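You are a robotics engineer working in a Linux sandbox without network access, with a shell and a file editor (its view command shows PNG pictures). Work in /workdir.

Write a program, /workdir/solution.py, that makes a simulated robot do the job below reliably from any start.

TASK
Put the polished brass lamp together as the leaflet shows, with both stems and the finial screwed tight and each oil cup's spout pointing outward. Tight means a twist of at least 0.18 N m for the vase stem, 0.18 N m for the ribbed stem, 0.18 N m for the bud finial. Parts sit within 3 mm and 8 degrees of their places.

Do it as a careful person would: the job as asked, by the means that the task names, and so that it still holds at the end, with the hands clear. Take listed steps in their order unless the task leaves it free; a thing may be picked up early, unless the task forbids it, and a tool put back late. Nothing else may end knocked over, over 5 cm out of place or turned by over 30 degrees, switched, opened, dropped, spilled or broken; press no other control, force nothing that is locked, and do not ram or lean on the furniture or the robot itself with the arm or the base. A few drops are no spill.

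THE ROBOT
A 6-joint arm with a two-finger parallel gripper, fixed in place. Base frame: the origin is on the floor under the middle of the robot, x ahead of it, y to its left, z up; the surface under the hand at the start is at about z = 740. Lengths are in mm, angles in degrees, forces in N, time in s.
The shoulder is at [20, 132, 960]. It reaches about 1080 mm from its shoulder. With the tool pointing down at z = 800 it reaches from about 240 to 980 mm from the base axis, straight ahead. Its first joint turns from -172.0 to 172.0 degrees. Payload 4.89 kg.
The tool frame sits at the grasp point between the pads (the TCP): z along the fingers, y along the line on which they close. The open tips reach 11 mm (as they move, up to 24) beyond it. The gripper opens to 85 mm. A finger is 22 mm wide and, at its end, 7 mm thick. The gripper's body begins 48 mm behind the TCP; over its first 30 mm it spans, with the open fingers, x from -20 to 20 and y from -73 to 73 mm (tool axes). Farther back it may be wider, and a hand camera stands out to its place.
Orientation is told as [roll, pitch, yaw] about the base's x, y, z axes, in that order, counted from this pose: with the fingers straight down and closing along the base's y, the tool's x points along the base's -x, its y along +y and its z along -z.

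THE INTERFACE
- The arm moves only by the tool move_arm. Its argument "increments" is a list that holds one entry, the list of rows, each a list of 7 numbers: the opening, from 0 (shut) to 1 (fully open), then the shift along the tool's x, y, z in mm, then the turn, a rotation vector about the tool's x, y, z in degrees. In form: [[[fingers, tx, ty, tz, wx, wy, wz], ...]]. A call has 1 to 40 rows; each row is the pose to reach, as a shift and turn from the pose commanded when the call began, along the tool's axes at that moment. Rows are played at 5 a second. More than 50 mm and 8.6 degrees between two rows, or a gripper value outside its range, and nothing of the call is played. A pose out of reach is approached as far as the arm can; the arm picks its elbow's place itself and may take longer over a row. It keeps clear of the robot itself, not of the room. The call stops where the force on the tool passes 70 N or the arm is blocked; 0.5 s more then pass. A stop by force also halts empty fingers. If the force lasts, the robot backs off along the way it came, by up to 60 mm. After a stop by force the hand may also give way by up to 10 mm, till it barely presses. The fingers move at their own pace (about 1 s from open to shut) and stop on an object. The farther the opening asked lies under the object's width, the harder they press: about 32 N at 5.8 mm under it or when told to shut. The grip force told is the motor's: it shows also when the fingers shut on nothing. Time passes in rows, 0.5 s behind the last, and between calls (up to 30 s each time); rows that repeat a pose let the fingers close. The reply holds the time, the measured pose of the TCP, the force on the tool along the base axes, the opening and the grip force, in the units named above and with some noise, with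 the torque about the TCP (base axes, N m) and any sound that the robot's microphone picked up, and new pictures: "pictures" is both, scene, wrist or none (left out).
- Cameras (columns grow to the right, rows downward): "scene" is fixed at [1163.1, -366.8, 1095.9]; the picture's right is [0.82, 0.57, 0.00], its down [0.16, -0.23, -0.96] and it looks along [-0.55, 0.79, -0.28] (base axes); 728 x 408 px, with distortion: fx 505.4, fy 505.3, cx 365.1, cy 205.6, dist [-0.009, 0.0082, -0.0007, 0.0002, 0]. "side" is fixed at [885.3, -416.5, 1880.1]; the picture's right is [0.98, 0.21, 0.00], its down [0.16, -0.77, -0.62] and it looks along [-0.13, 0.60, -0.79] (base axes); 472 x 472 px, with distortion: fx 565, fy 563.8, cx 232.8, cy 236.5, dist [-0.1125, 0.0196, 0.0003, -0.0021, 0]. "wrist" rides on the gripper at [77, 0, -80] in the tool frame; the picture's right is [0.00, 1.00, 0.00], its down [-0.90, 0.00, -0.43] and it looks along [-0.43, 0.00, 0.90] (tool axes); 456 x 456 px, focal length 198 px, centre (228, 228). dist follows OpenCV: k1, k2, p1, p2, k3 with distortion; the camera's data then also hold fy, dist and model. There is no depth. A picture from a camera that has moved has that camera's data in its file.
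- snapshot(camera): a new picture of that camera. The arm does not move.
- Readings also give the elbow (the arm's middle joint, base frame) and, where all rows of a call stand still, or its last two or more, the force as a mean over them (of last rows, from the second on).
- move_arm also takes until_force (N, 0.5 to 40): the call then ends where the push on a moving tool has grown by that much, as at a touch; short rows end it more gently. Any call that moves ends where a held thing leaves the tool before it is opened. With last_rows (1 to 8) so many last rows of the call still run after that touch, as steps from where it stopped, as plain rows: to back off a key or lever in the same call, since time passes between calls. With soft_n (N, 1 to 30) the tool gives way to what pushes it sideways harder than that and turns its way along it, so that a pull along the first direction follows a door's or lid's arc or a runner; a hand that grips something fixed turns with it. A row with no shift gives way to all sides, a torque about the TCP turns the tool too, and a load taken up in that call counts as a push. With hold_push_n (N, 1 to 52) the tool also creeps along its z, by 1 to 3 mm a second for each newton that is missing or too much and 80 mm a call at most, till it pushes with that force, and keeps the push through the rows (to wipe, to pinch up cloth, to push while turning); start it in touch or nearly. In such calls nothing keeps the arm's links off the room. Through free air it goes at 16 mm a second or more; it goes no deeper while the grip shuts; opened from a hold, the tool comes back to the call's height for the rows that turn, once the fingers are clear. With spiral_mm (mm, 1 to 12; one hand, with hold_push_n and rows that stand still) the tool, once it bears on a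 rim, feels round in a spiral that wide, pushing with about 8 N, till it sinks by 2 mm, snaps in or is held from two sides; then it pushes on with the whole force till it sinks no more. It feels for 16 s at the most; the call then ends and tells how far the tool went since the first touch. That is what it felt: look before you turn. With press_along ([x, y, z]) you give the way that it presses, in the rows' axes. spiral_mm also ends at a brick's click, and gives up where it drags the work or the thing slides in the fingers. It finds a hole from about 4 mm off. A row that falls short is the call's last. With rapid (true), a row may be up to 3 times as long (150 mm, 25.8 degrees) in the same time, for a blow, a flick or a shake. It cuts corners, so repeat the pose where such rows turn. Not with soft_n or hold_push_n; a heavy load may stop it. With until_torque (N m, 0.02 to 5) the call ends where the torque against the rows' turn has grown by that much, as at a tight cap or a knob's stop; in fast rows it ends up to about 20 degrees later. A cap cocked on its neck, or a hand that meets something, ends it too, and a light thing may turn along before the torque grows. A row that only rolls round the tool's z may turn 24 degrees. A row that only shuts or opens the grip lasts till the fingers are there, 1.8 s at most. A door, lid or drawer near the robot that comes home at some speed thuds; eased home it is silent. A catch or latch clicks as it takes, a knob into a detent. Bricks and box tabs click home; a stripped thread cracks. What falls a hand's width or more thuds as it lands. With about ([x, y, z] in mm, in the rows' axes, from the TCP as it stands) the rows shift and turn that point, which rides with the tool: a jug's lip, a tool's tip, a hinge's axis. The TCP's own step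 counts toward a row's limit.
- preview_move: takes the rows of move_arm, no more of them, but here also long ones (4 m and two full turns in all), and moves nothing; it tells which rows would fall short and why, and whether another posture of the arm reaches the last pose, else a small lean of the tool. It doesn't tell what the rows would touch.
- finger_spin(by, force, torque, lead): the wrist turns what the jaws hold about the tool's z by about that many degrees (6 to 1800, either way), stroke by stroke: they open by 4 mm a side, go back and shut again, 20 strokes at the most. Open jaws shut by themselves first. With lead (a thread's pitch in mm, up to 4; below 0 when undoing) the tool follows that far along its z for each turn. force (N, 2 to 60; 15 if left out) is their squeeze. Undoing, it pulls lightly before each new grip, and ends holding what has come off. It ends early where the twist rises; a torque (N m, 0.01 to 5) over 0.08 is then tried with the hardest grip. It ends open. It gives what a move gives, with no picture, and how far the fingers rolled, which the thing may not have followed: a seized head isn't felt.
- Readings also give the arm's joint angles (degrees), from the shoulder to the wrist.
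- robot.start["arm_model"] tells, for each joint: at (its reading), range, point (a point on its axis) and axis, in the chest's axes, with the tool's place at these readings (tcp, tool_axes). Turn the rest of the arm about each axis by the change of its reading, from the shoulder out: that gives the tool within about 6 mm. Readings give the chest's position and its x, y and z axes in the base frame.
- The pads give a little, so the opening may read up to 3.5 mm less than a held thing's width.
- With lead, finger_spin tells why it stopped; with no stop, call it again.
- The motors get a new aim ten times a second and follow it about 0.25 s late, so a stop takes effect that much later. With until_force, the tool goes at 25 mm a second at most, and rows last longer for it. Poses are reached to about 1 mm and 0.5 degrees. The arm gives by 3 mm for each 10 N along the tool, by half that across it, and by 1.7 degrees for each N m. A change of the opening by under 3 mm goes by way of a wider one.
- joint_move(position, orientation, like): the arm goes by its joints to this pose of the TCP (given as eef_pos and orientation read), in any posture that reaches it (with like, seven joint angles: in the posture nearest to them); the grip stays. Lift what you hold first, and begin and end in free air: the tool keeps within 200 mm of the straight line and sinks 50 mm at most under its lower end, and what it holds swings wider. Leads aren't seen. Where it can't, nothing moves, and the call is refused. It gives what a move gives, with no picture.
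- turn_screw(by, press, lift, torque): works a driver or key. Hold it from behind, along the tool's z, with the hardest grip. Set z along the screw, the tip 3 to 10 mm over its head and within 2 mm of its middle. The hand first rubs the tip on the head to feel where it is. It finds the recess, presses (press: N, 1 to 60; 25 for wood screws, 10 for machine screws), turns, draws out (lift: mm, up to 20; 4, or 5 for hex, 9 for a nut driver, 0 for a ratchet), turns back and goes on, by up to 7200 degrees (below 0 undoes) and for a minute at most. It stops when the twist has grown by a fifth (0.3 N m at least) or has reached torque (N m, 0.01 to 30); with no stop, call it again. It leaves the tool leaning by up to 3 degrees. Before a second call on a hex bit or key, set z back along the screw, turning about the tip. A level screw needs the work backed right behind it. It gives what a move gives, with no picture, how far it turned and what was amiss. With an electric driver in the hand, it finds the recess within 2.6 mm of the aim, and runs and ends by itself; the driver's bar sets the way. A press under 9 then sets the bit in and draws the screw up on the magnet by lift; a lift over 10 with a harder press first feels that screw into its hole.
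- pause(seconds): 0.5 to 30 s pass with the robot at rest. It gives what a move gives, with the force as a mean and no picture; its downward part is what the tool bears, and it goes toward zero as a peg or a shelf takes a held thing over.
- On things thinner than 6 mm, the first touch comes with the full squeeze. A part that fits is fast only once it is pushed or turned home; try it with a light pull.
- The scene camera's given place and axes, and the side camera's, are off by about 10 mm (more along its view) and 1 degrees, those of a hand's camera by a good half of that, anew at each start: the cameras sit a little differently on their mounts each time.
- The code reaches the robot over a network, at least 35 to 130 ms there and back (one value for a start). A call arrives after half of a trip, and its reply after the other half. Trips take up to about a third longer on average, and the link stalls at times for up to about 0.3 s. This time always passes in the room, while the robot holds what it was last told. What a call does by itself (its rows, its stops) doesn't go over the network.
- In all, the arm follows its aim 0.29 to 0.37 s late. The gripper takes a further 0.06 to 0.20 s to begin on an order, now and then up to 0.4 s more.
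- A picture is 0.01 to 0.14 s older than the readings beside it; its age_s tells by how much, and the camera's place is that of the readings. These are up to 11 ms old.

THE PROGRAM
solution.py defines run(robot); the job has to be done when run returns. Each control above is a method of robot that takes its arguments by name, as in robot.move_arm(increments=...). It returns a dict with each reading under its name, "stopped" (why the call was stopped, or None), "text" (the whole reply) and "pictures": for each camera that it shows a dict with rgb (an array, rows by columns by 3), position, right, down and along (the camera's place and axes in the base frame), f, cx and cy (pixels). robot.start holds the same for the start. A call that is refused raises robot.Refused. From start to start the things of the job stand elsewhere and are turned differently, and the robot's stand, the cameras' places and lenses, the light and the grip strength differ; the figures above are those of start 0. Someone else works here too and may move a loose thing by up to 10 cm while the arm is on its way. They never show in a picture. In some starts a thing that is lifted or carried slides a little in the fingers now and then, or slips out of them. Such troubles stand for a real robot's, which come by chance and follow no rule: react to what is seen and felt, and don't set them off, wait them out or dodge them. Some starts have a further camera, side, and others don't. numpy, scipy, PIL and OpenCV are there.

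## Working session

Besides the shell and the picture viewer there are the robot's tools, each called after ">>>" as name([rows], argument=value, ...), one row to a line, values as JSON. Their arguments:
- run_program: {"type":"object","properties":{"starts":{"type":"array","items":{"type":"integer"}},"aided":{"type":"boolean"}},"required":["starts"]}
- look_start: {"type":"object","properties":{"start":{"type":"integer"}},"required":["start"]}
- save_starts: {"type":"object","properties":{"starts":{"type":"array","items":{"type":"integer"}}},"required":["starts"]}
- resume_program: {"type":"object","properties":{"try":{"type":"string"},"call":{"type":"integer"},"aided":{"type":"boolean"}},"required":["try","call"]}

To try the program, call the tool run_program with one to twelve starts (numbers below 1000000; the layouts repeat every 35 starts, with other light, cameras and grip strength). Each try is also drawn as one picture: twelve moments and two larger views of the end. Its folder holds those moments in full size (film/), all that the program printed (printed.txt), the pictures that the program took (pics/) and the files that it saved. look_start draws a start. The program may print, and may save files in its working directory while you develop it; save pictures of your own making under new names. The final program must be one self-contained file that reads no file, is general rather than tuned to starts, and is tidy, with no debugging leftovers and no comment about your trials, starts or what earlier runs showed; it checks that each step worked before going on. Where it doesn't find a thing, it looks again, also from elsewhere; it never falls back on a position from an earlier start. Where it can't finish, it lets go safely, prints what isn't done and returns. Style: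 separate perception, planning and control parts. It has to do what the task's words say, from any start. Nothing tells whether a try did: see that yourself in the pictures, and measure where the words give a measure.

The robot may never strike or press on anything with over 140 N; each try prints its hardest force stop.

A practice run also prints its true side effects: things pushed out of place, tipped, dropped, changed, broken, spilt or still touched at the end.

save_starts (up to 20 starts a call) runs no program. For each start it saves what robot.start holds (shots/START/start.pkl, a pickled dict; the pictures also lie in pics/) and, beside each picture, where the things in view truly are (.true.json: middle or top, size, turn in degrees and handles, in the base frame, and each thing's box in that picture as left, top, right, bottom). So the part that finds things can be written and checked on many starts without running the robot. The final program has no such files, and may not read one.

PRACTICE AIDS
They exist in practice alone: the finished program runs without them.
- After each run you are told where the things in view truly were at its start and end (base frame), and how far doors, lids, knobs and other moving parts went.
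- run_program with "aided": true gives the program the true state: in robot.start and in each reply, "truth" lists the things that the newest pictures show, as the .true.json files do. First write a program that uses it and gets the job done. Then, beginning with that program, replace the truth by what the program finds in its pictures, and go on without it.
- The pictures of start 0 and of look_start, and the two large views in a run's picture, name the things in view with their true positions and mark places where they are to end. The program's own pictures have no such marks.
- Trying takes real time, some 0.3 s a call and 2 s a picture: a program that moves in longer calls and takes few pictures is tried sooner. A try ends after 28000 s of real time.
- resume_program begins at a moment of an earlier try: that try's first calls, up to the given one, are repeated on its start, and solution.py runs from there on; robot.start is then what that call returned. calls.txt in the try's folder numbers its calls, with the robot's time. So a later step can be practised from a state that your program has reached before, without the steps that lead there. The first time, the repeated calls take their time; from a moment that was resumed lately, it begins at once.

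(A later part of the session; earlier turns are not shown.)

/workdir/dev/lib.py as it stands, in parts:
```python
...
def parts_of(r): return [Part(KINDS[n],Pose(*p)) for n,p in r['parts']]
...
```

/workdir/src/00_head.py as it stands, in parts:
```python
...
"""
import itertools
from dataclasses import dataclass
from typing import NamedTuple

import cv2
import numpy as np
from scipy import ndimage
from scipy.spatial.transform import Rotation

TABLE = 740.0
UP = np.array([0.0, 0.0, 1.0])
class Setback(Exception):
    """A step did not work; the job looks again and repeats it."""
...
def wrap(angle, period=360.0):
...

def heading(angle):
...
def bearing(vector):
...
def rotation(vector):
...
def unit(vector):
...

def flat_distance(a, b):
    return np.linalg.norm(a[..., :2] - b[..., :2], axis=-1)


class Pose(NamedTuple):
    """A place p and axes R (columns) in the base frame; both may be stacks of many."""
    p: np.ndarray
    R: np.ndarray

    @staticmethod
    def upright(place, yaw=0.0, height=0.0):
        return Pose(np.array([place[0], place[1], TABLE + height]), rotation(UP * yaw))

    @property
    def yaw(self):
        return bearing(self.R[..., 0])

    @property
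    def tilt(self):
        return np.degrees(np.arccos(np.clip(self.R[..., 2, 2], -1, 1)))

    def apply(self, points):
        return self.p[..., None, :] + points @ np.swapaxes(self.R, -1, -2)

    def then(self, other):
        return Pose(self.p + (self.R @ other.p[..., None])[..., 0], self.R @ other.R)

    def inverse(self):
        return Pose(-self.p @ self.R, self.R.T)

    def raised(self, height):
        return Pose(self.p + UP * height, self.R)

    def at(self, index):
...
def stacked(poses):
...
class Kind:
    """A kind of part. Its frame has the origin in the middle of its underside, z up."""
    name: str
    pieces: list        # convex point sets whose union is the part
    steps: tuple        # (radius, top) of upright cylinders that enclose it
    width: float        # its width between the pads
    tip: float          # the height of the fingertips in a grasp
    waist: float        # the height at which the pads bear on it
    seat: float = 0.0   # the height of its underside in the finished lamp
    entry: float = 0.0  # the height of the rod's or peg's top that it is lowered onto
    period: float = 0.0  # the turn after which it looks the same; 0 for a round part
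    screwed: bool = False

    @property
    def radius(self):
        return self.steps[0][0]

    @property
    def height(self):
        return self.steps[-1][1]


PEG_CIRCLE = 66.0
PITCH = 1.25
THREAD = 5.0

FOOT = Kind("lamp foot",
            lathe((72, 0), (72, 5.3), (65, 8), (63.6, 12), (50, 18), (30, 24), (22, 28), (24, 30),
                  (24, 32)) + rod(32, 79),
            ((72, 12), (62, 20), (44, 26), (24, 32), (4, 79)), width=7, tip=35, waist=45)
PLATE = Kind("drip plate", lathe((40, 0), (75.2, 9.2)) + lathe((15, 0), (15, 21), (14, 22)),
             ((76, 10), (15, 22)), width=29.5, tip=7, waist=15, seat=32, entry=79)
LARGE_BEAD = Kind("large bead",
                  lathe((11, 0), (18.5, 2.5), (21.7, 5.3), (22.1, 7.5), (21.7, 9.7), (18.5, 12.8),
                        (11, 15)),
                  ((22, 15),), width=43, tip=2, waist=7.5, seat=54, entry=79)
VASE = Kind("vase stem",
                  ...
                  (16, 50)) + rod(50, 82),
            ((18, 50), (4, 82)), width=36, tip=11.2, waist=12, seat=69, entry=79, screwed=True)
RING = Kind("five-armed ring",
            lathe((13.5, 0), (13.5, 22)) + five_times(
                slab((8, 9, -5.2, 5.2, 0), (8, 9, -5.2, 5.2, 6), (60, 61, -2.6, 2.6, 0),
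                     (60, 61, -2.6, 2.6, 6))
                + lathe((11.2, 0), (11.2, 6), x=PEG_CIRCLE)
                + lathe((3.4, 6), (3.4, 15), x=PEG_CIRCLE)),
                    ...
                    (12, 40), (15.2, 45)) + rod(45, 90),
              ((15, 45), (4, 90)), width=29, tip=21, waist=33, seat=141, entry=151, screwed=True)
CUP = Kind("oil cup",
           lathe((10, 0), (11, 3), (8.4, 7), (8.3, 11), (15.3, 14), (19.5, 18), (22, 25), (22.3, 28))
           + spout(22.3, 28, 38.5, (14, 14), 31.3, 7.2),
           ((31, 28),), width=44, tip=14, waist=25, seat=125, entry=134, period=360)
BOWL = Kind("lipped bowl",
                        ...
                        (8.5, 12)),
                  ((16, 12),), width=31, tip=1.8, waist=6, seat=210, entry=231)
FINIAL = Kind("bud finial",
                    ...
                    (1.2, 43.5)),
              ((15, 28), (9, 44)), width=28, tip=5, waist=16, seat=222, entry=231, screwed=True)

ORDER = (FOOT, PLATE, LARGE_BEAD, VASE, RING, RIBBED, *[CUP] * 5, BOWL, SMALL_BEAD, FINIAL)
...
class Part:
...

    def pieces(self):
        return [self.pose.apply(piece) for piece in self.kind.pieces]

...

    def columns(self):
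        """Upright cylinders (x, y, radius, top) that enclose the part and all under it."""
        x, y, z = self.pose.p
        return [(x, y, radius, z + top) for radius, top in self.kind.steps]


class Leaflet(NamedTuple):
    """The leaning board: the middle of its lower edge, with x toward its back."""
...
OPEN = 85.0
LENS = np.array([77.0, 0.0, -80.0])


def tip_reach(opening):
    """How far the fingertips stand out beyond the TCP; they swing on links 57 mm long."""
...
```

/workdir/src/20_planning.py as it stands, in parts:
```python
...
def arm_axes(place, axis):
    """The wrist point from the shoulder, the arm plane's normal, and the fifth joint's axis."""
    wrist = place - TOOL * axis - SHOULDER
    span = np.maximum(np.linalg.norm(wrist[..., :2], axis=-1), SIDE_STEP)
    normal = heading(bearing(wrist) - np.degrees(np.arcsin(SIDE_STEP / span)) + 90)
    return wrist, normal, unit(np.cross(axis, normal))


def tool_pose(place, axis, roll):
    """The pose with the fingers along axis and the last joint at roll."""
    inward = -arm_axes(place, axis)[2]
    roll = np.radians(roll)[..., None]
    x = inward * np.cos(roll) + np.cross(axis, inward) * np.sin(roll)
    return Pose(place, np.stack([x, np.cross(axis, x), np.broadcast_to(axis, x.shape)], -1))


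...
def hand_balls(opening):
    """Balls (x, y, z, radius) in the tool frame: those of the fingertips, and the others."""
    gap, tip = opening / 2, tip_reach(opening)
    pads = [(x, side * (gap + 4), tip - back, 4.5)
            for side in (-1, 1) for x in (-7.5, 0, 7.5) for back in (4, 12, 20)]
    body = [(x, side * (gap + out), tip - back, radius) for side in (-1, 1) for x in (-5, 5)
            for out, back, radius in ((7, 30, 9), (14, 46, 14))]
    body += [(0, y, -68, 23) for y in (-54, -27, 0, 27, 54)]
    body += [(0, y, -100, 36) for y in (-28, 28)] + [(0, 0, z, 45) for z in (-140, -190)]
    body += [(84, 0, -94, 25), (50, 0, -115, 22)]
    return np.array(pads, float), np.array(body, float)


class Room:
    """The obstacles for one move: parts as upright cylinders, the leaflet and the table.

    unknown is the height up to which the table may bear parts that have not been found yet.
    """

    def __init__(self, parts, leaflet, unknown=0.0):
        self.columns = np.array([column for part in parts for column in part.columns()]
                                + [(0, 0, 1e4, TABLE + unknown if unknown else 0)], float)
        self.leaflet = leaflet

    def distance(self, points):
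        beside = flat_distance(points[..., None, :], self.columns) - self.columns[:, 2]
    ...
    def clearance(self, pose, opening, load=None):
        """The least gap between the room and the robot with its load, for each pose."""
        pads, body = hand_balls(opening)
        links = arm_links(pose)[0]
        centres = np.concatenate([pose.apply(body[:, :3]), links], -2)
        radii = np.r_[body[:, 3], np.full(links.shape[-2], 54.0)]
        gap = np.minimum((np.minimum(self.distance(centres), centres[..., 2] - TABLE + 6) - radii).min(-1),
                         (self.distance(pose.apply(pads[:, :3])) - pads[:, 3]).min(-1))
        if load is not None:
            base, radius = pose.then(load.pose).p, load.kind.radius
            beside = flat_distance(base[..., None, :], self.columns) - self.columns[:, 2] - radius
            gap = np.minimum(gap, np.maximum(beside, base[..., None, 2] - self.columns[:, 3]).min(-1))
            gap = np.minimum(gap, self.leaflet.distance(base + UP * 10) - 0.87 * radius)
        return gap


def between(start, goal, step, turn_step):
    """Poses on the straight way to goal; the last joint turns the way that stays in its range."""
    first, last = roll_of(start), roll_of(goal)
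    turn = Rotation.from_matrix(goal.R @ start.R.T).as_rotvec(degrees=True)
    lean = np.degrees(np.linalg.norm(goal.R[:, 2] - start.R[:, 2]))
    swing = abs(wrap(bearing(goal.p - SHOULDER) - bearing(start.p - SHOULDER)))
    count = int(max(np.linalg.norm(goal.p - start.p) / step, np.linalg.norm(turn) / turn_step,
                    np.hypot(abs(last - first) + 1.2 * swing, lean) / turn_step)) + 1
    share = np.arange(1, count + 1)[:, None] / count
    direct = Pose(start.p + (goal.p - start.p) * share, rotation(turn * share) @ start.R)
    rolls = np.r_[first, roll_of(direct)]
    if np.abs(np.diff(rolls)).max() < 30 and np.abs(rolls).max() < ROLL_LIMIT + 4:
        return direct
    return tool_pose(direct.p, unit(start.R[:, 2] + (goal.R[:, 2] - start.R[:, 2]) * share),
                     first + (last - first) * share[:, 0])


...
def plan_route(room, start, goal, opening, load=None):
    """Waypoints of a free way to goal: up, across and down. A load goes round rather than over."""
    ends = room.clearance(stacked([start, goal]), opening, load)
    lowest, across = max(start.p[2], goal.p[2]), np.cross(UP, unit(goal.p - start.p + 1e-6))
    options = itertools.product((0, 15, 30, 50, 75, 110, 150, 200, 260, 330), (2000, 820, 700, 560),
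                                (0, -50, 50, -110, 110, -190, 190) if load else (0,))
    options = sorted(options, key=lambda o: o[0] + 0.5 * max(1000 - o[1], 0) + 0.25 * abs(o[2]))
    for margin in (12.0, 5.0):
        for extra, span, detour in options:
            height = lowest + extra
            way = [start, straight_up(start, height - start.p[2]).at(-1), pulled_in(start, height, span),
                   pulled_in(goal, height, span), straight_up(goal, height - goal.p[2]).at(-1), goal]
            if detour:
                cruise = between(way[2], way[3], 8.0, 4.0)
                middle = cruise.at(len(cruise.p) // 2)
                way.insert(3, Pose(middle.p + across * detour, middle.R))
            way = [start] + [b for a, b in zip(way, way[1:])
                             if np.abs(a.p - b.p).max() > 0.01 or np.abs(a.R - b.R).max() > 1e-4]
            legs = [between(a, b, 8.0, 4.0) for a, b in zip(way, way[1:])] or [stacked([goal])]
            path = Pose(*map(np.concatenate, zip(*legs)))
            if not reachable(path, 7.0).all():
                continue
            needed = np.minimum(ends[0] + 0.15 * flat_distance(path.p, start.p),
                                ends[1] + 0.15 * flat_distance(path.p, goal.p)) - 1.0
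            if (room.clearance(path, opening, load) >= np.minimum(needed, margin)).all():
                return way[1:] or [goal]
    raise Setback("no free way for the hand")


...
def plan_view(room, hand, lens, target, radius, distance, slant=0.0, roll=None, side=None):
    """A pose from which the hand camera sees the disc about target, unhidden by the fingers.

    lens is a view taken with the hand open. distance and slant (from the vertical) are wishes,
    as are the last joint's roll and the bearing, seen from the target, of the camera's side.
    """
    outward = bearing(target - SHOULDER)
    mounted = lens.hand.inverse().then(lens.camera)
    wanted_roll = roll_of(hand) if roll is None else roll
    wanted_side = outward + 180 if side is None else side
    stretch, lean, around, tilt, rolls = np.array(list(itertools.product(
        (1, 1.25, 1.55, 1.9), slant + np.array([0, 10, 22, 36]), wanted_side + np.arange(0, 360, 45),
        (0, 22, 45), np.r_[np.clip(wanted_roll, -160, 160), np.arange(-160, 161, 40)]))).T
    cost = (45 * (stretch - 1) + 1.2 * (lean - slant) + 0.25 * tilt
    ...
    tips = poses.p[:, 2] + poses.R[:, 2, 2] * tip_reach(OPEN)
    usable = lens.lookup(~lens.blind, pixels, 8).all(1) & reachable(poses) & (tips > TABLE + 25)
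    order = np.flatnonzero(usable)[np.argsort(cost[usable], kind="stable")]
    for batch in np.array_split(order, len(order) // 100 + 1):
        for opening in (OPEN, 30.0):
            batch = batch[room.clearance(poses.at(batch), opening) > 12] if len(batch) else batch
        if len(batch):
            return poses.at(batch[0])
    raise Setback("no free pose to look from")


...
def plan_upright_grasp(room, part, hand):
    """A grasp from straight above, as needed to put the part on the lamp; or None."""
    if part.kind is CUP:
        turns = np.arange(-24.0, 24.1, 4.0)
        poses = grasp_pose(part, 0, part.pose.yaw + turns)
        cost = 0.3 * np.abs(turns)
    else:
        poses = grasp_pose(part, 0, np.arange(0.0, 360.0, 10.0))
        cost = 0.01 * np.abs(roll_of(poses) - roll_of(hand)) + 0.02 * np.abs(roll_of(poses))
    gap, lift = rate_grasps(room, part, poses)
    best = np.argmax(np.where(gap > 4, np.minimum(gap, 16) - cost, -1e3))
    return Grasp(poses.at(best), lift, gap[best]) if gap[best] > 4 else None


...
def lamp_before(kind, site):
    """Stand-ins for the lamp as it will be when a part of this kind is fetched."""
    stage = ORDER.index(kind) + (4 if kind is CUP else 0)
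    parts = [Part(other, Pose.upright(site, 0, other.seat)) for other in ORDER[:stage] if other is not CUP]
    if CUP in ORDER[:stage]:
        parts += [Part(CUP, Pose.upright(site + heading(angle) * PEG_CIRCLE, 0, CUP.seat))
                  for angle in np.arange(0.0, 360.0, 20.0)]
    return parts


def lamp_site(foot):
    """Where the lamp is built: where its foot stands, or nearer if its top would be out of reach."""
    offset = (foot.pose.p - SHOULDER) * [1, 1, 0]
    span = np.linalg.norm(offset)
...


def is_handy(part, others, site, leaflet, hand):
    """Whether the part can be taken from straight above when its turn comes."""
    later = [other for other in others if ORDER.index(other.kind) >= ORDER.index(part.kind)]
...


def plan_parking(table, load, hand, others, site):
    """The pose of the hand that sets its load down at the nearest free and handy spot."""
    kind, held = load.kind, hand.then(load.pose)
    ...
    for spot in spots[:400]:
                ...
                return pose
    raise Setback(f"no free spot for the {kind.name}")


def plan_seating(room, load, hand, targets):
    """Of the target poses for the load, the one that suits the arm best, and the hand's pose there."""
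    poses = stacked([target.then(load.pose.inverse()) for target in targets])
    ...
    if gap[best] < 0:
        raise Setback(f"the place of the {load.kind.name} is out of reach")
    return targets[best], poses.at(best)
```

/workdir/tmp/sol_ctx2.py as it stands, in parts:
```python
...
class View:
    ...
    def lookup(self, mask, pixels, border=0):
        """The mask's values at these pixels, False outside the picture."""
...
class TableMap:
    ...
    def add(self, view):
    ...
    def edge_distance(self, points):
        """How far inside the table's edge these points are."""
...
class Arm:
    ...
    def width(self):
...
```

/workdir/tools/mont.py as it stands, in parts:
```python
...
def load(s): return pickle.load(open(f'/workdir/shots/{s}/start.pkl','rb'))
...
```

View /workdir/tmp/a.png

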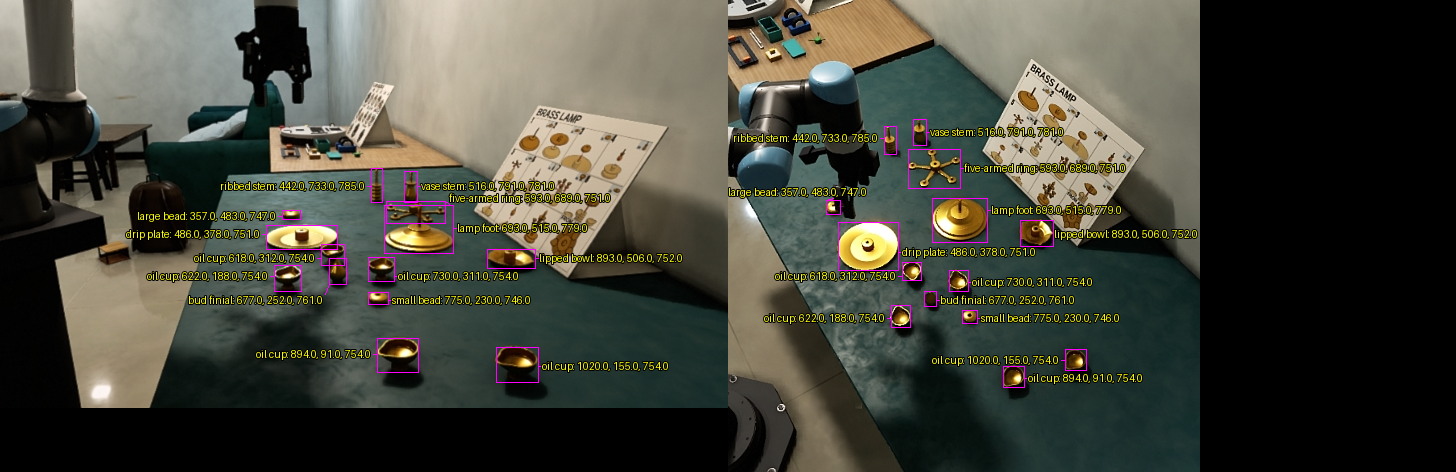

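```bash
cd /workdir && cp -r src tmp/src_ctx2 && python - <<'EOF'
import re
p='src/00_head.py'; s=open(p).read()
s=s.replace('''import itertools
from dataclasses import dataclass
from typing import NamedTuple
''','''import itertools
import re
from dataclasses import dataclass
from functools import cached_property
from typing import NamedTuple
''')
s=s.replace('''from scipy import ndimage
from scipy.spatial.transform import Rotation
''','''from scipy import ndimage, sparse
from scipy.sparse.csgraph import dijkstra
from scipy.spatial import cKDTree
from scipy.spatial.transform import Rotation
''')
s=s.replace('''def flat_distance(a, b):
    return np.linalg.norm(a[..., :2] - b[..., :2], axis=-1)
''','''def flat_distance(a, b):
    return np.hypot(a[..., 0] - b[..., 0], a[..., 1] - b[..., 1])


def combinations(*choices):
    """Every combination of the choices, as one flat array for each."""
    return [grid.ravel() for grid in np.meshgrid(*choices, indexing="ij")]
''')
s=s.replace('''    def raised(self, height):
        return Pose(self.p + UP * height, self.R)
''','''    def shifted(self, shift):
        return Pose(self.p + shift, self.R)

    def raised(self, height):
        return self.shifted(UP * height)
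''')
s=s.replace('''    steps: tuple        # (radius, top) of upright cylinders that enclose it
''','''    steps: tuple        # (radius, top) of a stack of cylinders that encloses it
''')
s=s.replace('''    screwed: bool = False

''','''    rests: tuple = ()   # the tilts in which it may come to lie after a fall
    screwed: bool = False

''')
s=s.replace('''        return self.steps[-1][1]

''','''        return self.steps[-1][1]

    @cached_property
    def points(self):
        return np.concatenate(self.pieces)

    def cylinders(self, pose):
        """Upright cylinders (x, y, radius, bottom, top) that enclose it, for each of the poses."""
        radii, tops = np.array(self.steps, float).T
        half = np.diff(tops, prepend=0.0) / 2
        x, y, z = np.moveaxis(pose.apply(UP * (tops - half)[:, None]), -1, 0)
        lean = np.radians(pose.tilt)[..., None]
        rise = half * np.abs(np.cos(lean)) + radii * np.sin(lean)
        return np.stack([x, y, np.minimum(radii + half * np.sin(lean), np.hypot(radii, half)),
                         z - rise, z + rise], -1)

''',1)
s=s.replace("((22, 15),), width=43, tip=2, waist=7.5, seat=54, entry=79)","((22, 15),), width=43, tip=2, waist=7.5, seat=54, entry=79, rests=(90,))")
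s=s.replace("((18, 50), (4, 82)), width=36, tip=11.2, waist=12, seat=69, entry=79, screwed=True)","((18, 50), (4, 82)), width=36, tip=11.2, waist=12, seat=69, entry=79, rests=(93,),\n            screwed=True)")
s=s.replace("((15, 45), (4, 90)), width=29, tip=21, waist=33, seat=141, entry=151, screwed=True)","((15, 45), (4, 90)), width=29, tip=21, waist=33, seat=141, entry=151, rests=(90,),\n              screwed=True)")
s=s.replace("((31, 28),), width=44, tip=14, waist=25, seat=125, entry=134, period=360)","((12, 11), (31, 28)), width=44, tip=14, waist=25, seat=125, entry=134, period=360,\n           rests=(61, 180))")
s=s.replace("((16, 12),), width=31, tip=1.8, waist=6, seat=210, entry=231)","((16, 12),), width=31, tip=1.8, waist=6, seat=210, entry=231, rests=(90,))")
s=s.replace("((15, 28), (9, 44)), width=28, tip=5, waist=16, seat=222, entry=231, screwed=True)","((15, 28), (9, 44)), width=28, tip=5, waist=16, seat=222, entry=231, rests=(72, 110),\n              screwed=True)")
s=s.replace("        return self.steps[0][0]\n","        return max(radius for radius, _ in self.steps)\n")
s=s.replace('''    def pieces(self):
        return [self.pose''','''    @staticmethod
    def resting(kind, place, axes):
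        """The part on the table with these axes, its waist over place."""
        x, y, _ = place - axes[:, 2] * kind.waist
        return Part(kind, Pose(np.array([x, y, TABLE - (kind.points @ axes[2]).min()]), axes))

    @property
    def tipped(self):
        return self.pose.tilt > 25

    def pieces(self):
        return [self.pose''')
s=s.replace('''    def columns(self):
        """Upright cylinders (x, y, radius, top) that enclose the part and all under it."""
        x, y, z = self.pose.p
        return [(x, y, radius, z + top) for radius, top in self.kind.steps]
''','''
def joined(parts):
    """The parts of the lamp as one part, in the frame of the first."""
    base = parts[0].pose
    pieces = [base.inverse().apply(piece) for part in parts for piece in part.pieces()]
    points = np.concatenate(pieces)
    steps = ((np.hypot(*points[:, :2].T).max(), points[:, 2].max()),)
    period = 72 if any(part.kind is RING for part in parts) else 0
    return Part(Kind("lamp", pieces, steps, FOOT.width, FOOT.tip, FOOT.waist, period=period), base)
''')
s=s.replace("LENS = np.array([77.0, 0.0, -80.0])\n","")
open(p,'w').write(s)
EOF
cat > tmp/new_plan.py <<'EOF'
# ======================================================================================
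# Planning
# ======================================================================================

SHOULDER = np.array([60.0, 0.0, 960.0])
UPPER_ARM, FOREARM, SIDE_STEP, WRIST, TOOL = 425.0, 392.0, 134.0, 100.0, 242.0
ROLL_LIMIT = 168.0
LEAST_BEND = 14.0       # of the elbow, to keep off the stretched arm
LAMP_REACH = 832.0      # the farthest that the lamp may stand from the first joint
JAW_ROOM = 13.0         # how much wider than a part the fingers open
HOVER = 14.0            # the gap kept over what is approached


# ---- the arm ----

def arm_axes(place, axis):
    """The wrist point from the shoulder, the arm plane's normal, and the fifth joint's axis."""
    wrist = place - TOOL * axis - SHOULDER
    span = np.maximum(np.linalg.norm(wrist[..., :2], axis=-1), SIDE_STEP)
    normal = heading(bearing(wrist) - np.degrees(np.arcsin(SIDE_STEP / span)) + 90)
    return wrist, normal, unit(np.cross(axis, normal))


def tool_pose(place, axis, roll):
    """The pose with the fingers along axis and the last joint at roll."""
    inward = -arm_axes(place, axis)[2]
    roll = np.radians(roll)[..., None]
    x = inward * np.cos(roll) + np.cross(axis, inward) * np.sin(roll)
    return Pose(place, np.stack([x, np.cross(axis, x), np.broadcast_to(axis, x.shape)], -1))


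def roll_of(pose):
    x, axis = pose.R[..., 0], pose.R[..., 2]
    inward = -arm_axes(pose.p, axis)[2]
    return np.degrees(np.arctan2((x * np.cross(axis, inward)).sum(-1), (x * inward).sum(-1)))


class Posture(NamedTuple):
    balls: np.ndarray   # centres of balls that enclose the arm's links
    bend: np.ndarray    # of the elbow
    ahead: np.ndarray   # how far the elbow is ahead of the shoulder


def posture(pose):
    wrist, normal, outward = arm_axes(pose.p, pose.R[..., 2])
    knee = wrist - WRIST * outward
    end = knee - SIDE_STEP * normal
    span = np.linalg.norm(end, axis=-1, keepdims=True)
    cosine = (span ** 2 - UPPER_ARM ** 2 - FOREARM ** 2) / (2 * UPPER_ARM * FOREARM)
    along = np.minimum((span ** 2 + UPPER_ARM ** 2 - FOREARM ** 2) / (2 * span), UPPER_ARM)
    elbow = (end * along + np.cross(end, normal) * np.sqrt(UPPER_ARM ** 2 - along ** 2)) / span
    balls = [wrist, (wrist + knee) / 2, knee, (knee + end) / 2]
    balls += [end + (elbow - end) * share for share in np.linspace(0, 1, 8)]
    return Posture(np.stack(balls, -2) + SHOULDER, np.degrees(np.arccos(np.clip(cosine[..., 0], -1, 1))),
                   (elbow * np.cross(normal, UP)).sum(-1))


def reachable(pose, slack=0.0):
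    """Whether the arm gets there without stretching, folding up, or leaning back on its stand."""
    _, bend, ahead = posture(pose)
    return ((bend > LEAST_BEND - slack) & (bend < 150 + slack) & (ahead > -40 - 5 * slack)
            & (np.abs(roll_of(pose)) < ROLL_LIMIT + slack))


def hand_balls(opening):
    """Balls (x, y, z, radius) in the tool frame: those of the fingertips, and the others."""
    gap, tip = opening / 2, tip_reach(opening)
    pads = [(x, side * (gap + 4), tip - back, 4.5)
            for side in (-1, 1) for x in (-7.5, 0, 7.5) for back in (4, 12, 20)]
    body = [(x, side * (gap + out), tip - back, radius) for side in (-1, 1) for x in (-5, 5)
            for out, back, radius in ((7, 30, 9), (14, 46, 14))]
    body += [(0, y, -68, 23) for y in (-54, -27, 0, 27, 54)]
    body += [(0, y, -100, 36) for y in (-28, 28)] + [(0, 0, z, 45) for z in (-140, -190)]
    body += [(84, 0, -94, 25), (50, 0, -115, 22)]
    return np.array(pads, float), np.array(body, float)


def tip_height(pose, opening):
    """The height of the fingers' lowest corner over the table."""
    return (pose.p[..., 2] + pose.R[..., 2, 2] * tip_reach(opening) - 11 * np.abs(pose.R[..., 2, 0])
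            - TABLE)


# ---- obstacles and routes ----

class Room:
    """The obstacles for one move: parts as upright cylinders, the leaflet and the table.

    unknown is the height up to which the table may bear parts that have not been found yet.
    """

    def __init__(self, parts, leaflet, unknown=0.0):
        floor = [(0, 0, 1e4, -1e4, TABLE + unknown if unknown else 0)]
        self.cylinders = np.concatenate([floor, *(part.kind.cylinders(part.pose) for part in parts)])
        self.leaflet = leaflet

    def gaps(self, middle, radius, bottom, top):
        """How far beside, and how far over or under, each obstacle these cylinders are."""
        beside = flat_distance(middle[..., None, :], self.cylinders) - self.cylinders[:, 2]
        return beside - radius[..., None], np.maximum(bottom[..., None] - self.cylinders[:, 4],
                                                      self.cylinders[:, 3] - top[..., None])

    def distance(self, points):
        beside, above = self.gaps(points, np.zeros(1), points[..., 2], points[..., 2])
        gap = (np.hypot(np.maximum(beside, 0), np.maximum(above, 0))
               + np.minimum(np.maximum(beside, above), 0)).min(-1)
        return gap if self.leaflet is None else np.minimum(gap, self.leaflet.distance(points))

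    def clearance(self, pose, opening, load=None):
        """The least gap between the room and the robot with its load, for each pose."""
        pads, body = hand_balls(opening)
        links = posture(pose).balls
        centres = np.concatenate([pose.apply(body[:, :3]), links], -2)
        radii = np.r_[body[:, 3], np.full(links.shape[-2], 54.0)]
        gap = np.minimum((np.minimum(self.distance(centres), centres[..., 2] - TABLE + 6) - radii).min(-1),
                         (self.distance(pose.apply(pads[:, :3])) - pads[:, 3]).min(-1))
        if load is not None:
            x, y, radius, bottom, top = np.moveaxis(load.kind.cylinders(pose.then(load.pose)), -1, 0)
            middle = np.stack([x, y, top], -1)
            gap = np.minimum.reduce([gap, np.maximum(*self.gaps(middle, radius, bottom, top)).min((-2, -1)),
                                     (self.leaflet.distance(middle) - 0.87 * radius).min(-1),
                                     bottom.min(-1) - TABLE + 4])
        return gap

    def overhang(self, pose, load):
        """Whether the load is over one of the parts, or nearly so."""
        middle = pose.then(load.pose).p
        beside = flat_distance(middle[..., None, :], self.cylinders[1:]) - self.cylinders[1:, 2]
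        return (beside < load.kind.radius + 25).any(-1)


def blended(start, goal, places, shares):
    """Poses at these places, with the lean and the last joint's roll part of the way to goal's."""
    first, last = roll_of(start), roll_of(goal)
    return tool_pose(places, unit(start.R[:, 2] + (goal.R[:, 2] - start.R[:, 2]) * shares[:, None]),
                     first + (last - first) * shares)


def between(start, goal, step, turn_step):
    """Poses on the straight way to goal; the last joint turns the way that stays in its range."""
    first, last = roll_of(start), roll_of(goal)
    turn = Rotation.from_matrix(goal.R @ start.R.T).as_rotvec(degrees=True)
    lean = np.degrees(np.linalg.norm(goal.R[:, 2] - start.R[:, 2]))
    swing = abs(wrap(bearing(goal.p - SHOULDER) - bearing(start.p - SHOULDER)))
    count = int(max(np.linalg.norm(goal.p - start.p) / step, np.linalg.norm(turn) / turn_step,
                    np.hypot(abs(last - first) + 1.2 * swing, lean) / turn_step)) + 1
    share = np.arange(1, count + 1)[:, None] / count
    direct = Pose(start.p + (goal.p - start.p) * share, rotation(turn * share) @ start.R)
    rolls = np.r_[first, roll_of(direct)]
    if np.abs(np.diff(rolls)).max() < 30 and np.abs(rolls).max() < ROLL_LIMIT + 4:
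        return direct
    return blended(start, goal, direct.p, share[:, 0])


class Route:
    """The search for a free way from start to goal, on a lattice of poses round them.

    A load is carried low, and round other things rather than over them.
    """
    SPACING = 40.0

    def __init__(self, room, start, goal, opening, load=None):
        self.room, self.start, self.goal, self.opening, self.load = room, start, goal, opening, load
        self.ends = room.clearance(stacked([start, goal]), opening, load)
        self.lowest, self.highest = sorted([start.p[2], goal.p[2]])

    def free(self, poses, margin, slack):
        """Whether the poses keep the margin; near the two ends, their own gaps will do."""
        needed = np.minimum(self.ends[0] + 0.15 * flat_distance(poses.p, self.start.p),
                            self.ends[1] + 0.15 * flat_distance(poses.p, self.goal.p)) - 1.0
        free = reachable(poses, slack)
        free[free] = (self.room.clearance(poses.at(free), self.opening, self.load)
                      >= np.minimum(needed, margin)[free])
        return free

    def toll(self, poses):
        """The cost of each millimetre of the way at these poses."""
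        if self.load is None:
            return np.ones(len(poses.p))
        return 1 + (poses.p[:, 2] - self.lowest) / 50 + 2.0 * self.room.overhang(poses, self.load)

    def passable(self, start, goal, margin, budget=np.inf):
        leg = between(start, goal, 8.0, 4.0)
        return (self.toll(leg).mean() * np.linalg.norm(goal.p - start.p) <= budget
                and self.free(leg, margin, 7.0).all())

    def lattice(self):
        """The lattice's poses and indices, and the numbers of start and goal among them."""
        span = (self.goal.p - self.start.p) * [1, 1, 0] + 1e-6
        count = int(np.linalg.norm(span) / self.SPACING) + 1
        along = unit(span) * self.SPACING
        levels = np.r_[self.lowest + np.array([20, 45, 80, 125, 180, 250]),
                       self.highest + np.array([35, 80, 150])]
        ends = np.array([self.start.p[2], self.goal.p[2] + 1e-6])
        levels = np.sort(np.r_[ends, levels[np.abs(levels[:, None] - ends).min(1) > 10]])
        i, j, k = combinations(np.arange(-5, count + 6), np.arange(-6, 7), np.arange(len(levels)))
        share = np.clip(i / count, 0, 1)
        places = (self.start.p + span * share[:, None] + along * (i - share * count)[:, None]
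                  + np.cross(UP, along) * j[:, None])
        places[:, 2] = levels[k]
        first, last = (np.argmax((i == step) & (j == 0) & (levels[k] == level))
                       for step, level in zip((0, count), ends))
        return blended(self.start, self.goal, places, share), np.c_[i, j, k], first, last

    def search(self, margin):
        """Waypoints that keep this margin, or None."""
        poses, indices, first, last = self.lattice()
        free = self.free(poses, margin, 4.0)
        free[[first, last]] = True
        a, b = cKDTree(indices).query_pairs(1.8, output_type="ndarray").T
        a, b = a[free[a] & free[b]], b[free[a] & free[b]]
        toll = self.toll(poses)
        costs = (np.linalg.norm(poses.p[a] - poses.p[b], axis=1) + 1) * (toll[a] + toll[b]) / 2
        for _ in range(150):
            graph = sparse.csr_matrix((costs, (a, b)), shape=(len(free),) * 2)
            to_goal, following = dijkstra(graph, directed=False, indices=last, return_predecessors=True)
            if to_goal[first] > 1e8:
                return None
            path = [first]
            while path[-1] != last:
                path.append(following[path[-1]])
            blocked = [step for step in zip(path, path[1:])
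                       if not self.passable(*map(poses.at, step), margin)]
            if not blocked:
                return self.straightened([poses.at(node) for node in path], to_goal[path], margin)
            for step in blocked:
                costs[(a == min(step)) & (b == max(step))] = 1e9
        return None

    def straightened(self, path, to_goal, margin):
        way, here = [], 0
        while here < len(path) - 1:
            here = next((there for there in range(len(path) - 1, here + 1, -1) if self.passable(
                path[here], path[there], margin, 1.05 * (to_goal[here] - to_goal[there]))), here + 1)
            way.append(path[here])
        return way

    def waypoints(self):
        if self.load is None and self.passable(self.start, self.goal, 14.0):
            return [self.goal]
        way = self.search(12.0) or self.search(5.0)
        if way is None:
            raise Setback("no free way for the hand")
        return way


def plan_withdrawal(room, hand, opening, load):
    """The nearest pose, up or back along the fingers, at which the hand is clear; or None."""
    best = None
    for direction in (UP, -hand.R[:, 2]):
        poses = Pose(hand.p + direction * np.arange(0.0, 201.0, 4.0)[:, None], np.tile(hand.R, (51, 1, 1)))
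        poses = poses.at(slice(max(np.cumprod(reachable(poses, 7.0)).sum(), 1)))
        gaps = room.clearance(poses, opening, load)
        tips = room.distance(poses.p + hand.R[:, 2] * tip_reach(opening))
        end = np.argmax(np.minimum(np.minimum(gaps, tips), 12))
        score = min(gaps[:end + 1].min() - min(gaps[0], 5) + 4, 0) + 0.1 * min(gaps[end], tips[end], 12)
        if best is None or score > best[0] + 0.01:
            best = score, poses.at(end) if end else None
    return best[1]


def plan_view(room, hand, lens, target, radius, distance, slant=0.0, roll=None, side=None):
    """A pose from which the hand camera sees the disc about target, unhidden by the fingers.

    lens is a view taken with the hand open. distance and slant (from the vertical) are wishes,
    as are the last joint's roll and the bearing, seen from the target, of the camera's side.
    """
    outward = bearing(target - SHOULDER)
    mounted = lens.hand.inverse().then(lens.camera)
    wanted_roll = roll_of(hand) if roll is None else roll
    wanted_side = outward + 180 if side is None else side
    stretch, lean, around, tilt, rolls = combinations(
        (1, 1.25, 1.55, 1.9), slant + np.array([0, 10, 22, 36]), wanted_side + np.arange(0, 360, 45),
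        (0, 22, 45), np.r_[np.clip(wanted_roll, -160, 160), np.arange(-160, 161, 40)])
    cost = (45 * (stretch - 1) + 1.2 * (lean - slant) + 0.25 * tilt
            + (0.04 if roll is None else 0.4) * np.abs(rolls - wanted_roll)
            + (0.01 if side is None else 0.3) * np.abs(wrap(around - wanted_side)))
    eye = target + (distance * stretch)[:, None] * (
        heading(around) * np.sin(np.radians(lean))[:, None] + UP * np.cos(np.radians(lean))[:, None])
    axis = heading(outward) * np.sin(np.radians(tilt))[:, None] - UP * np.cos(np.radians(tilt))[:, None]
    poses = tool_pose(eye, axis, rolls)
    poses = tool_pose(eye - poses.R @ mounted.p, axis, rolls)
    cameras = poses.then(mounted)
    rim = target + heading(np.arange(0, 360, 30)) * (radius + 6)
    local = (rim - cameras.p[:, None]) @ cameras.R
    pixels = local[..., :2] / np.maximum(local[..., 2:], 1) * lens.focal + lens.centre
    usable = lens.lookup(~lens.blind, pixels, 8).all(1) & reachable(poses) & (tip_height(poses, OPEN) > 25)
    order = np.flatnonzero(usable)[np.argsort(cost[usable], kind="stable")]
    for batch in np.array_split(order, len(order) // 100 + 1):
        for opening in (OPEN, 30.0):
            batch = batch[room.clearance(poses.at(batch), opening) > 12] if len(batch) else batch
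        if len(batch):
            return poses.at(batch[0])
    raise Setback("no free pose to look from")


# ---- grasps ----

class Grasp(NamedTuple):
    pose: Pose
    approach: np.ndarray    # from the grasp to where the fingers are clear of the part
    width: float
    setting: np.ndarray     # the hand's axes, but for a turn about the vertical, to set the part down
    gap: float = 0.0


def leaning(tilt, direction):
    """The hand's axes with the tool's x toward direction and the fingers leaning that way by tilt."""
    level, tilt = heading(direction), np.radians(tilt)[..., None]
    axis, x = level * np.sin(tilt) - UP * np.cos(tilt), level * np.cos(tilt) + UP * np.sin(tilt)
    return np.stack([x, np.cross(axis, x), axis], -1)


def grasp_pose(part, tilt, direction):
    """The hand on an upright part, with its waist in the middle of the pads' width.

    The pads' lowest corner is at the kind's tip height.
    """
    kind, axes = part.kind, leaning(tilt, direction)
    sine, cosine = np.sin(np.radians(tilt)), np.cos(np.radians(tilt))
    tip = min(kind.tip, kind.waist - 9) if tilt and kind.waist > 10 else kind.tip
    rise = kind.waist - tip
    behind = -rise * sine / cosine
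    ahead = min(rise * cosine / max(sine, 1e-6), 22 / cosine + behind)
    corner = part.pose.p + UP * tip - heading(direction) * (behind + ahead) / 2
    return Pose(corner + 11 * axes[..., 0] - axes[..., 2] * tip_reach(kind.width), axes)


def from_above(part):
    """The shift of the hand from a grasp to over the part."""
    top = part.kind.cylinders(part.pose)[:, 4].max()
    return UP * (top - part.middle()[2] + part.kind.waist - part.kind.tip + HOVER)


def rate_grasps(room, poses, approach, width):
    """The gap that each grasp keeps on its way in; negative where it can't be made."""
    gap = np.minimum.reduce([room.clearance(poses.shifted(approach * share), width + JAW_ROOM)
                             for share in (0, 0.33, 0.67, 1)])
    return np.where(reachable(poses) & reachable(poses.shifted(approach).raised(25), 3), gap, -1.0)


def best_grasp(room, part, poses, widths, settings, costs, sideways=True):
    """The best of these grasps, coming from above or else along the fingers; or None."""
    widths = np.broadcast_to(widths, costs.shape)
    approaches = [np.broadcast_to(from_above(part), poses.p.shape),
                  -poses.R[..., 2] * (part.kind.radius + 2 * HOVER + 10)][:1 + sideways]
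    gaps = np.array([rate_grasps(room, poses, approach, widths.max()) for approach in approaches])
    scores = np.minimum(gaps, 14) - costs + 0.1 * np.minimum(posture(poses).bend, 30)
    scores[1:] -= 3
    way, k = np.unravel_index(np.argmax(np.where(gaps > 3.5, scores, -1e3)), gaps.shape)
    if gaps[way, k] <= 3.5:
        return None
    return Grasp(poses.at(k), approaches[way][k], widths[k], settings[k], gaps[way, k])


def plan_upright_grasp(room, part, hand):
    """A grasp from straight above, as needed to put the part on the lamp; or None."""
    if part.tipped:
        return None
    if part.kind is CUP:
        turns = np.arange(-24.0, 24.1, 4.0)
        poses = grasp_pose(part, 0, part.pose.yaw + turns)
        costs = 0.3 * np.abs(turns)
    else:
        poses = grasp_pose(part, 0, np.arange(0.0, 360.0, 10.0))
        costs = 0.01 * np.abs(roll_of(poses) - roll_of(hand)) + 0.02 * np.abs(roll_of(poses))
    return best_grasp(room, part, poses, part.kind.width, poses.R, costs, sideways=False)


def plan_leaning_grasp(room, part):
    """A grasp good enough to set an upright part down elsewhere; or None."""
    directions = np.arange(0.0, 360.0, 4.0)
    tilts = [tilt for tilt in (0, 20, 28, 34, 39, 44, 49, 54, 62, 70)
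             if part.kind.height < 50 or not 0 < tilt < 34]
    poses = Pose(*map(np.concatenate, zip(*(grasp_pose(part, tilt, directions) for tilt in tilts))))
    tilts, directions = combinations(tilts, directions)
    costs = 0.12 * tilts
    if part.kind is CUP:
        costs += 0.5 * np.maximum(np.abs(wrap(directions - part.pose.yaw, 180)) - 35, 0)
    return best_grasp(room, part, poses, part.kind.width, poses.R, costs)


def plan_righting_grasp(room, part, must_right=False):
    """A grasp across a part that lies on its side or on its head; or None.

    The hand then swings about the line on which the fingers close, until the part is upright,
    or else on its side. Where there is no room for that, the part is only taken elsewhere.
    """
    kind, lean = part.kind, part.pose.tilt
    turns = np.arange(0, 360, 15) if lean > 160 else np.add.outer([0, 180], [0, -25, 25, -50, 50]).ravel()
    turn, tilt, depth, aside = combinations(turns, np.arange(-40, 76, 5), (5, 9), (-4, 0, 4))
    direction = bearing(part.pose.R[:, 2]) + turn
    axes, skew = leaning(tilt, direction), np.abs(wrap(turn, 180)) * (lean <= 160)
    across = (part.pose.apply(kind.points[::3]) - part.middle()) @ axes[..., 1].T
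    widths = np.where((kind is CUP) | (skew > 0), np.ptp(across, axis=0), kind.width)

    def holding(waist, axes):
        return Pose(waist + axes[..., 0] * aside[:, None]
                    + axes[..., 2] * (depth - tip_reach(np.minimum(widths, OPEN)))[:, None], axes)

    centre = (across.max(0) + across.min(0)) / 2 * (skew == 0)
    poses = holding(part.middle() + axes[..., 1] * centre[:, None], axes)
    swing = lean if lean <= 160 else lean - kind.rests[0] - 20
    sense = np.sign(np.cos(np.radians(turn))) if lean <= 160 else -np.sign(tilt - 17)
    final = tilt + sense * swing
    hang = np.maximum(1.5 - tip_height(holding(UP * (TABLE + kind.waist), leaning(final, direction)), widths), 0)
    rights = (skew == 0) & (final > -36) & (final < 71) & (hang < (7 if kind.height < 20 else 1))
    costs = (np.where(rights, hang + 0.15 * np.maximum(np.abs(final - 18) - 35, 0), 40 + 0.3 * skew)
             + 0.15 * np.maximum(np.abs(tilt - 18) - 35, 0) + 0.4 * np.abs(aside) + 0.5 * (9 - depth))
    usable = ((tip_height(poses, widths) > 1.5) & (widths < OPEN - JAW_ROOM) & reachable(poses)
              & (rights | (not must_right)))
    settings = leaning(np.where(rights, final, tilt), direction)
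    for group in (usable & (skew == 0), usable & (skew > 0)):
        grasp = group.any() and best_grasp(room, part, poses.at(group), widths[group], settings[group],
                                           costs[group])
        if grasp:
            return grasp
    return None


def plan_any_grasp(room, part):
    return plan_righting_grasp(room, part) if part.tipped else plan_leaning_grasp(room, part)


# ---- places ----

def lamp_before(kind, site):
    """Stand-ins for the lamp as it will be when a part of this kind is fetched."""
    stage = ORDER.index(kind) + (4 if kind is CUP else 0)
    parts = [Part(other, Pose.upright(site, 0, other.seat)) for other in ORDER[:stage] if other is not CUP]
    if CUP in ORDER[:stage]:
        parts += [Part(CUP, Pose.upright(site + heading(angle) * PEG_CIRCLE, 0, CUP.seat))
                  for angle in np.arange(0.0, 360.0, 30.0)]
    return parts


def lamp_site(foot):
    """Where the lamp is built: where its foot stands, or nearer if its top would be out of reach."""
    offset = (foot.pose.p - SHOULDER) * [1, 1, 0]
    span = np.linalg.norm(offset)
    return foot.pose.p - offset * (span - LAMP_REACH + 3) / span if span > LAMP_REACH + 3 else foot.pose.p


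def is_handy(part, others, site, leaflet, hand):
    """Whether the part can be taken from straight above when its turn comes."""
    later = [other for other in others if ORDER.index(other.kind) >= ORDER.index(part.kind)]
    room = Room(later + lamp_before(part.kind, site), leaflet)
    return (flat_distance(part.pose.p, site) > FOOT.radius + part.kind.radius + 12
            and plan_upright_grasp(room, part, hand) is not None)


def plan_parking(table, load, grasp, hand, loose, lamp):
    """The pose of the hand that sets its load down at the nearest free and handy spot."""
    kind, held, site = load.kind, hand.then(load.pose), lamp_site(lamp[0])
    room, size = Room(loose + lamp, table.leaflet), max(kind.radius, 0.6 * kind.height)
    spots = table.cells[::5, ::5].reshape(-1, 3)
    span = flat_distance(spots, SHOULDER)
    spots = spots[(span > 400) & (span < 850) & (table.edge_distance(spots) > size + 70)
                  & (table.leaflet.distance(spots) > size + 60) & (flat_distance(spots, site) > size + 170)]
    gaps = room.distance(spots + UP * 8) - size
    spots = spots[np.argsort(flat_distance(spots, held.p) + 4 * np.maximum(55 - gaps, 0) + 1e4 * (gaps < 25))]
    for spot in spots[:300]:
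        swing = bearing(spot - SHOULDER) - bearing(held.p - SHOULDER)
        turns = swing + np.array([0, -20, 20, -50, 50, -90, 90, -135, 135, 180])
        parts = [Part.resting(kind, spot, rotation(UP * turn) @ grasp.setting @ load.pose.R) for turn in turns]
        poses = stacked([part.pose.then(load.pose.inverse()) for part in parts])
        poses = poses.raised(max(1.5 - tip_height(poses.at(0), grasp.width), 0))
        for k in np.flatnonzero(rate_grasps(room, poses, from_above(parts[0]), grasp.width) > 8):
            if (plan_righting_grasp(room, parts[k], must_right=True) if parts[k].tipped
                    else is_handy(parts[k], loose, site, table.leaflet, poses.at(k))):
                return poses.at(k)
    raise Setback(f"no free spot for the {kind.name}")


def plan_seating(room, load, hand, targets):
    """Of the target poses for the load, the one that suits the arm best, and the hand's pose there."""
    poses = stacked([target.then(load.pose.inverse()) for target in targets])
    over = poses.raised(load.kind.entry - load.kind.seat + HOVER)
    gap = np.where(reachable(poses) & reachable(over, 3), room.clearance(over, load.kind.width + JAW_ROOM), -1)
    best = np.argmax(np.minimum(gap, 8) - 0.005 * np.abs(roll_of(poses) - roll_of(hand)) - 1e3 * (gap < 0))
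    if gap[best] < 0:
        raise Setback(f"the place of the {load.kind.name} is out of reach")
    return targets[best], poses.at(best)
EOF
cp tmp/new_plan.py src/20_planning.py
cat > tmp/t3.py <<'EOF'
exec(open('/workdir/dev/lib.py').read())
import time
R=pickle.load(open(f'runs/015_start2/views.pkl','rb'))
r=[r for r in R if 1094<r['t']<1105 and 'close_on' in r['stage']][0]
parts=parts_of(r); hand=Pose(*r['hand'])
leaf=Leaflet(Pose.upright(np.array([842.91,618.71]),46))
cup=min((p for p in parts if p.kind is CUP),key=lambda p:flat_distance(p.pose.p,hand.p))
others=[p for p in parts if p is not cup]; room=Room(others,leaf)
g=plan_upright_grasp(room,cup,hand); load=Part(CUP,g.pose.inverse().then(cup.pose)); start=g.pose.raised(12)
ring=[p for p in parts if p.kind is RING][0].pose
pegs=[Pose.upright(ring.p+heading(y)*66,y,125) for y in ring.yaw+np.arange(0,360,72.)]
pegs=[q for q in pegs if all(flat_distance(q.p,p.pose.p)>20 for p in others if p.kind is CUP)]
place,pose=plan_seating(room,load,start,pegs); print(place.p,roll_of(pose),roll_of(start))
t=time.time(); print([(w.p,round(roll_of(w))) for w in Route(room,start,pose.raised(23),44,load).waypoints()],time.time()-t)
# all consecutive view poses as empty-hand routes
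T=[]
for a,b in zip(R[20:],R[21:]):
    if 'sweep' in b['stage']: continue
    t=time.time()
    try: w=Route(Room(parts_of(b),leaf),Pose(*a['hand']),Pose(*b['hand']),b['width']).waypoints(); T.append((len(w),round(time.time()-t,2)))
    except Setback as e: print(b['t'],e,b['stage'][-2:],reachable(Pose(*b['hand'])),reachable(Pose(*a['hand'])))
print(T)
EOF
python tmp/t3.py
```

```text
[750.13 565.94 865.  ] 152.13947515536276 136.53383668209224
[(array([539.6 , 308.15, 788.09]), 137), (array([501.16, 347.73, 788.09]), 139), (array([510.32, 575.59, 788.09]), 152), (array([593.47, 652.31, 788.09]), 152), (array([673.4 , 649.09, 924.09]), 152), (array([711.77, 607.52, 924.09]), 152), (array([750.13, 565.94, 924.09]), 152)] 1.0079009532928467
[(1, 0.0), (1, 0.0), (2, 0.12), (2, 0.39), (2, 0.13), (1, 0.01), (1, 0.01), (1, 0.01), (1, 0.01), (1, 0.0), (1, 0.01), (1, 0.01), (1, 0.01), (2, 0.41), (1, 0.0), (1, 0.01), (1, 0.01), (1, 0.0), (1, 0.01), (1, 0.01), (1, 0.01), (2, 0.21), (2, 0.4), (2, 0.08), (2, 0.31), (1, 0.01), (1, 0.01), (1, 0.01), (4, 0.32), (2, 0.2), (1, 0.01), (1, 0.21), (1, 0.01), (1, 0.01), (3, 0.19), (2, 0.33), (1, 0.01), (1, 0.01), (1, 0.0), (1, 0.01), (1, 0.01), (1, 0.01), (1, 0.01), (1, 0.01), (1, 0.01), (4, 0.53), (1, 0.01), (1, 0.0), (1, 0.01), (4, 0.52), (1, 0.01), (1, 0.01), (2, 0.29), (1, 0.01), (1, 0.01), (3, 0.22), (1, 0.01), (1, 0.01), (2, 0.28), (1, 0.01), (1, 0.01), (1, 0.01)]
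```

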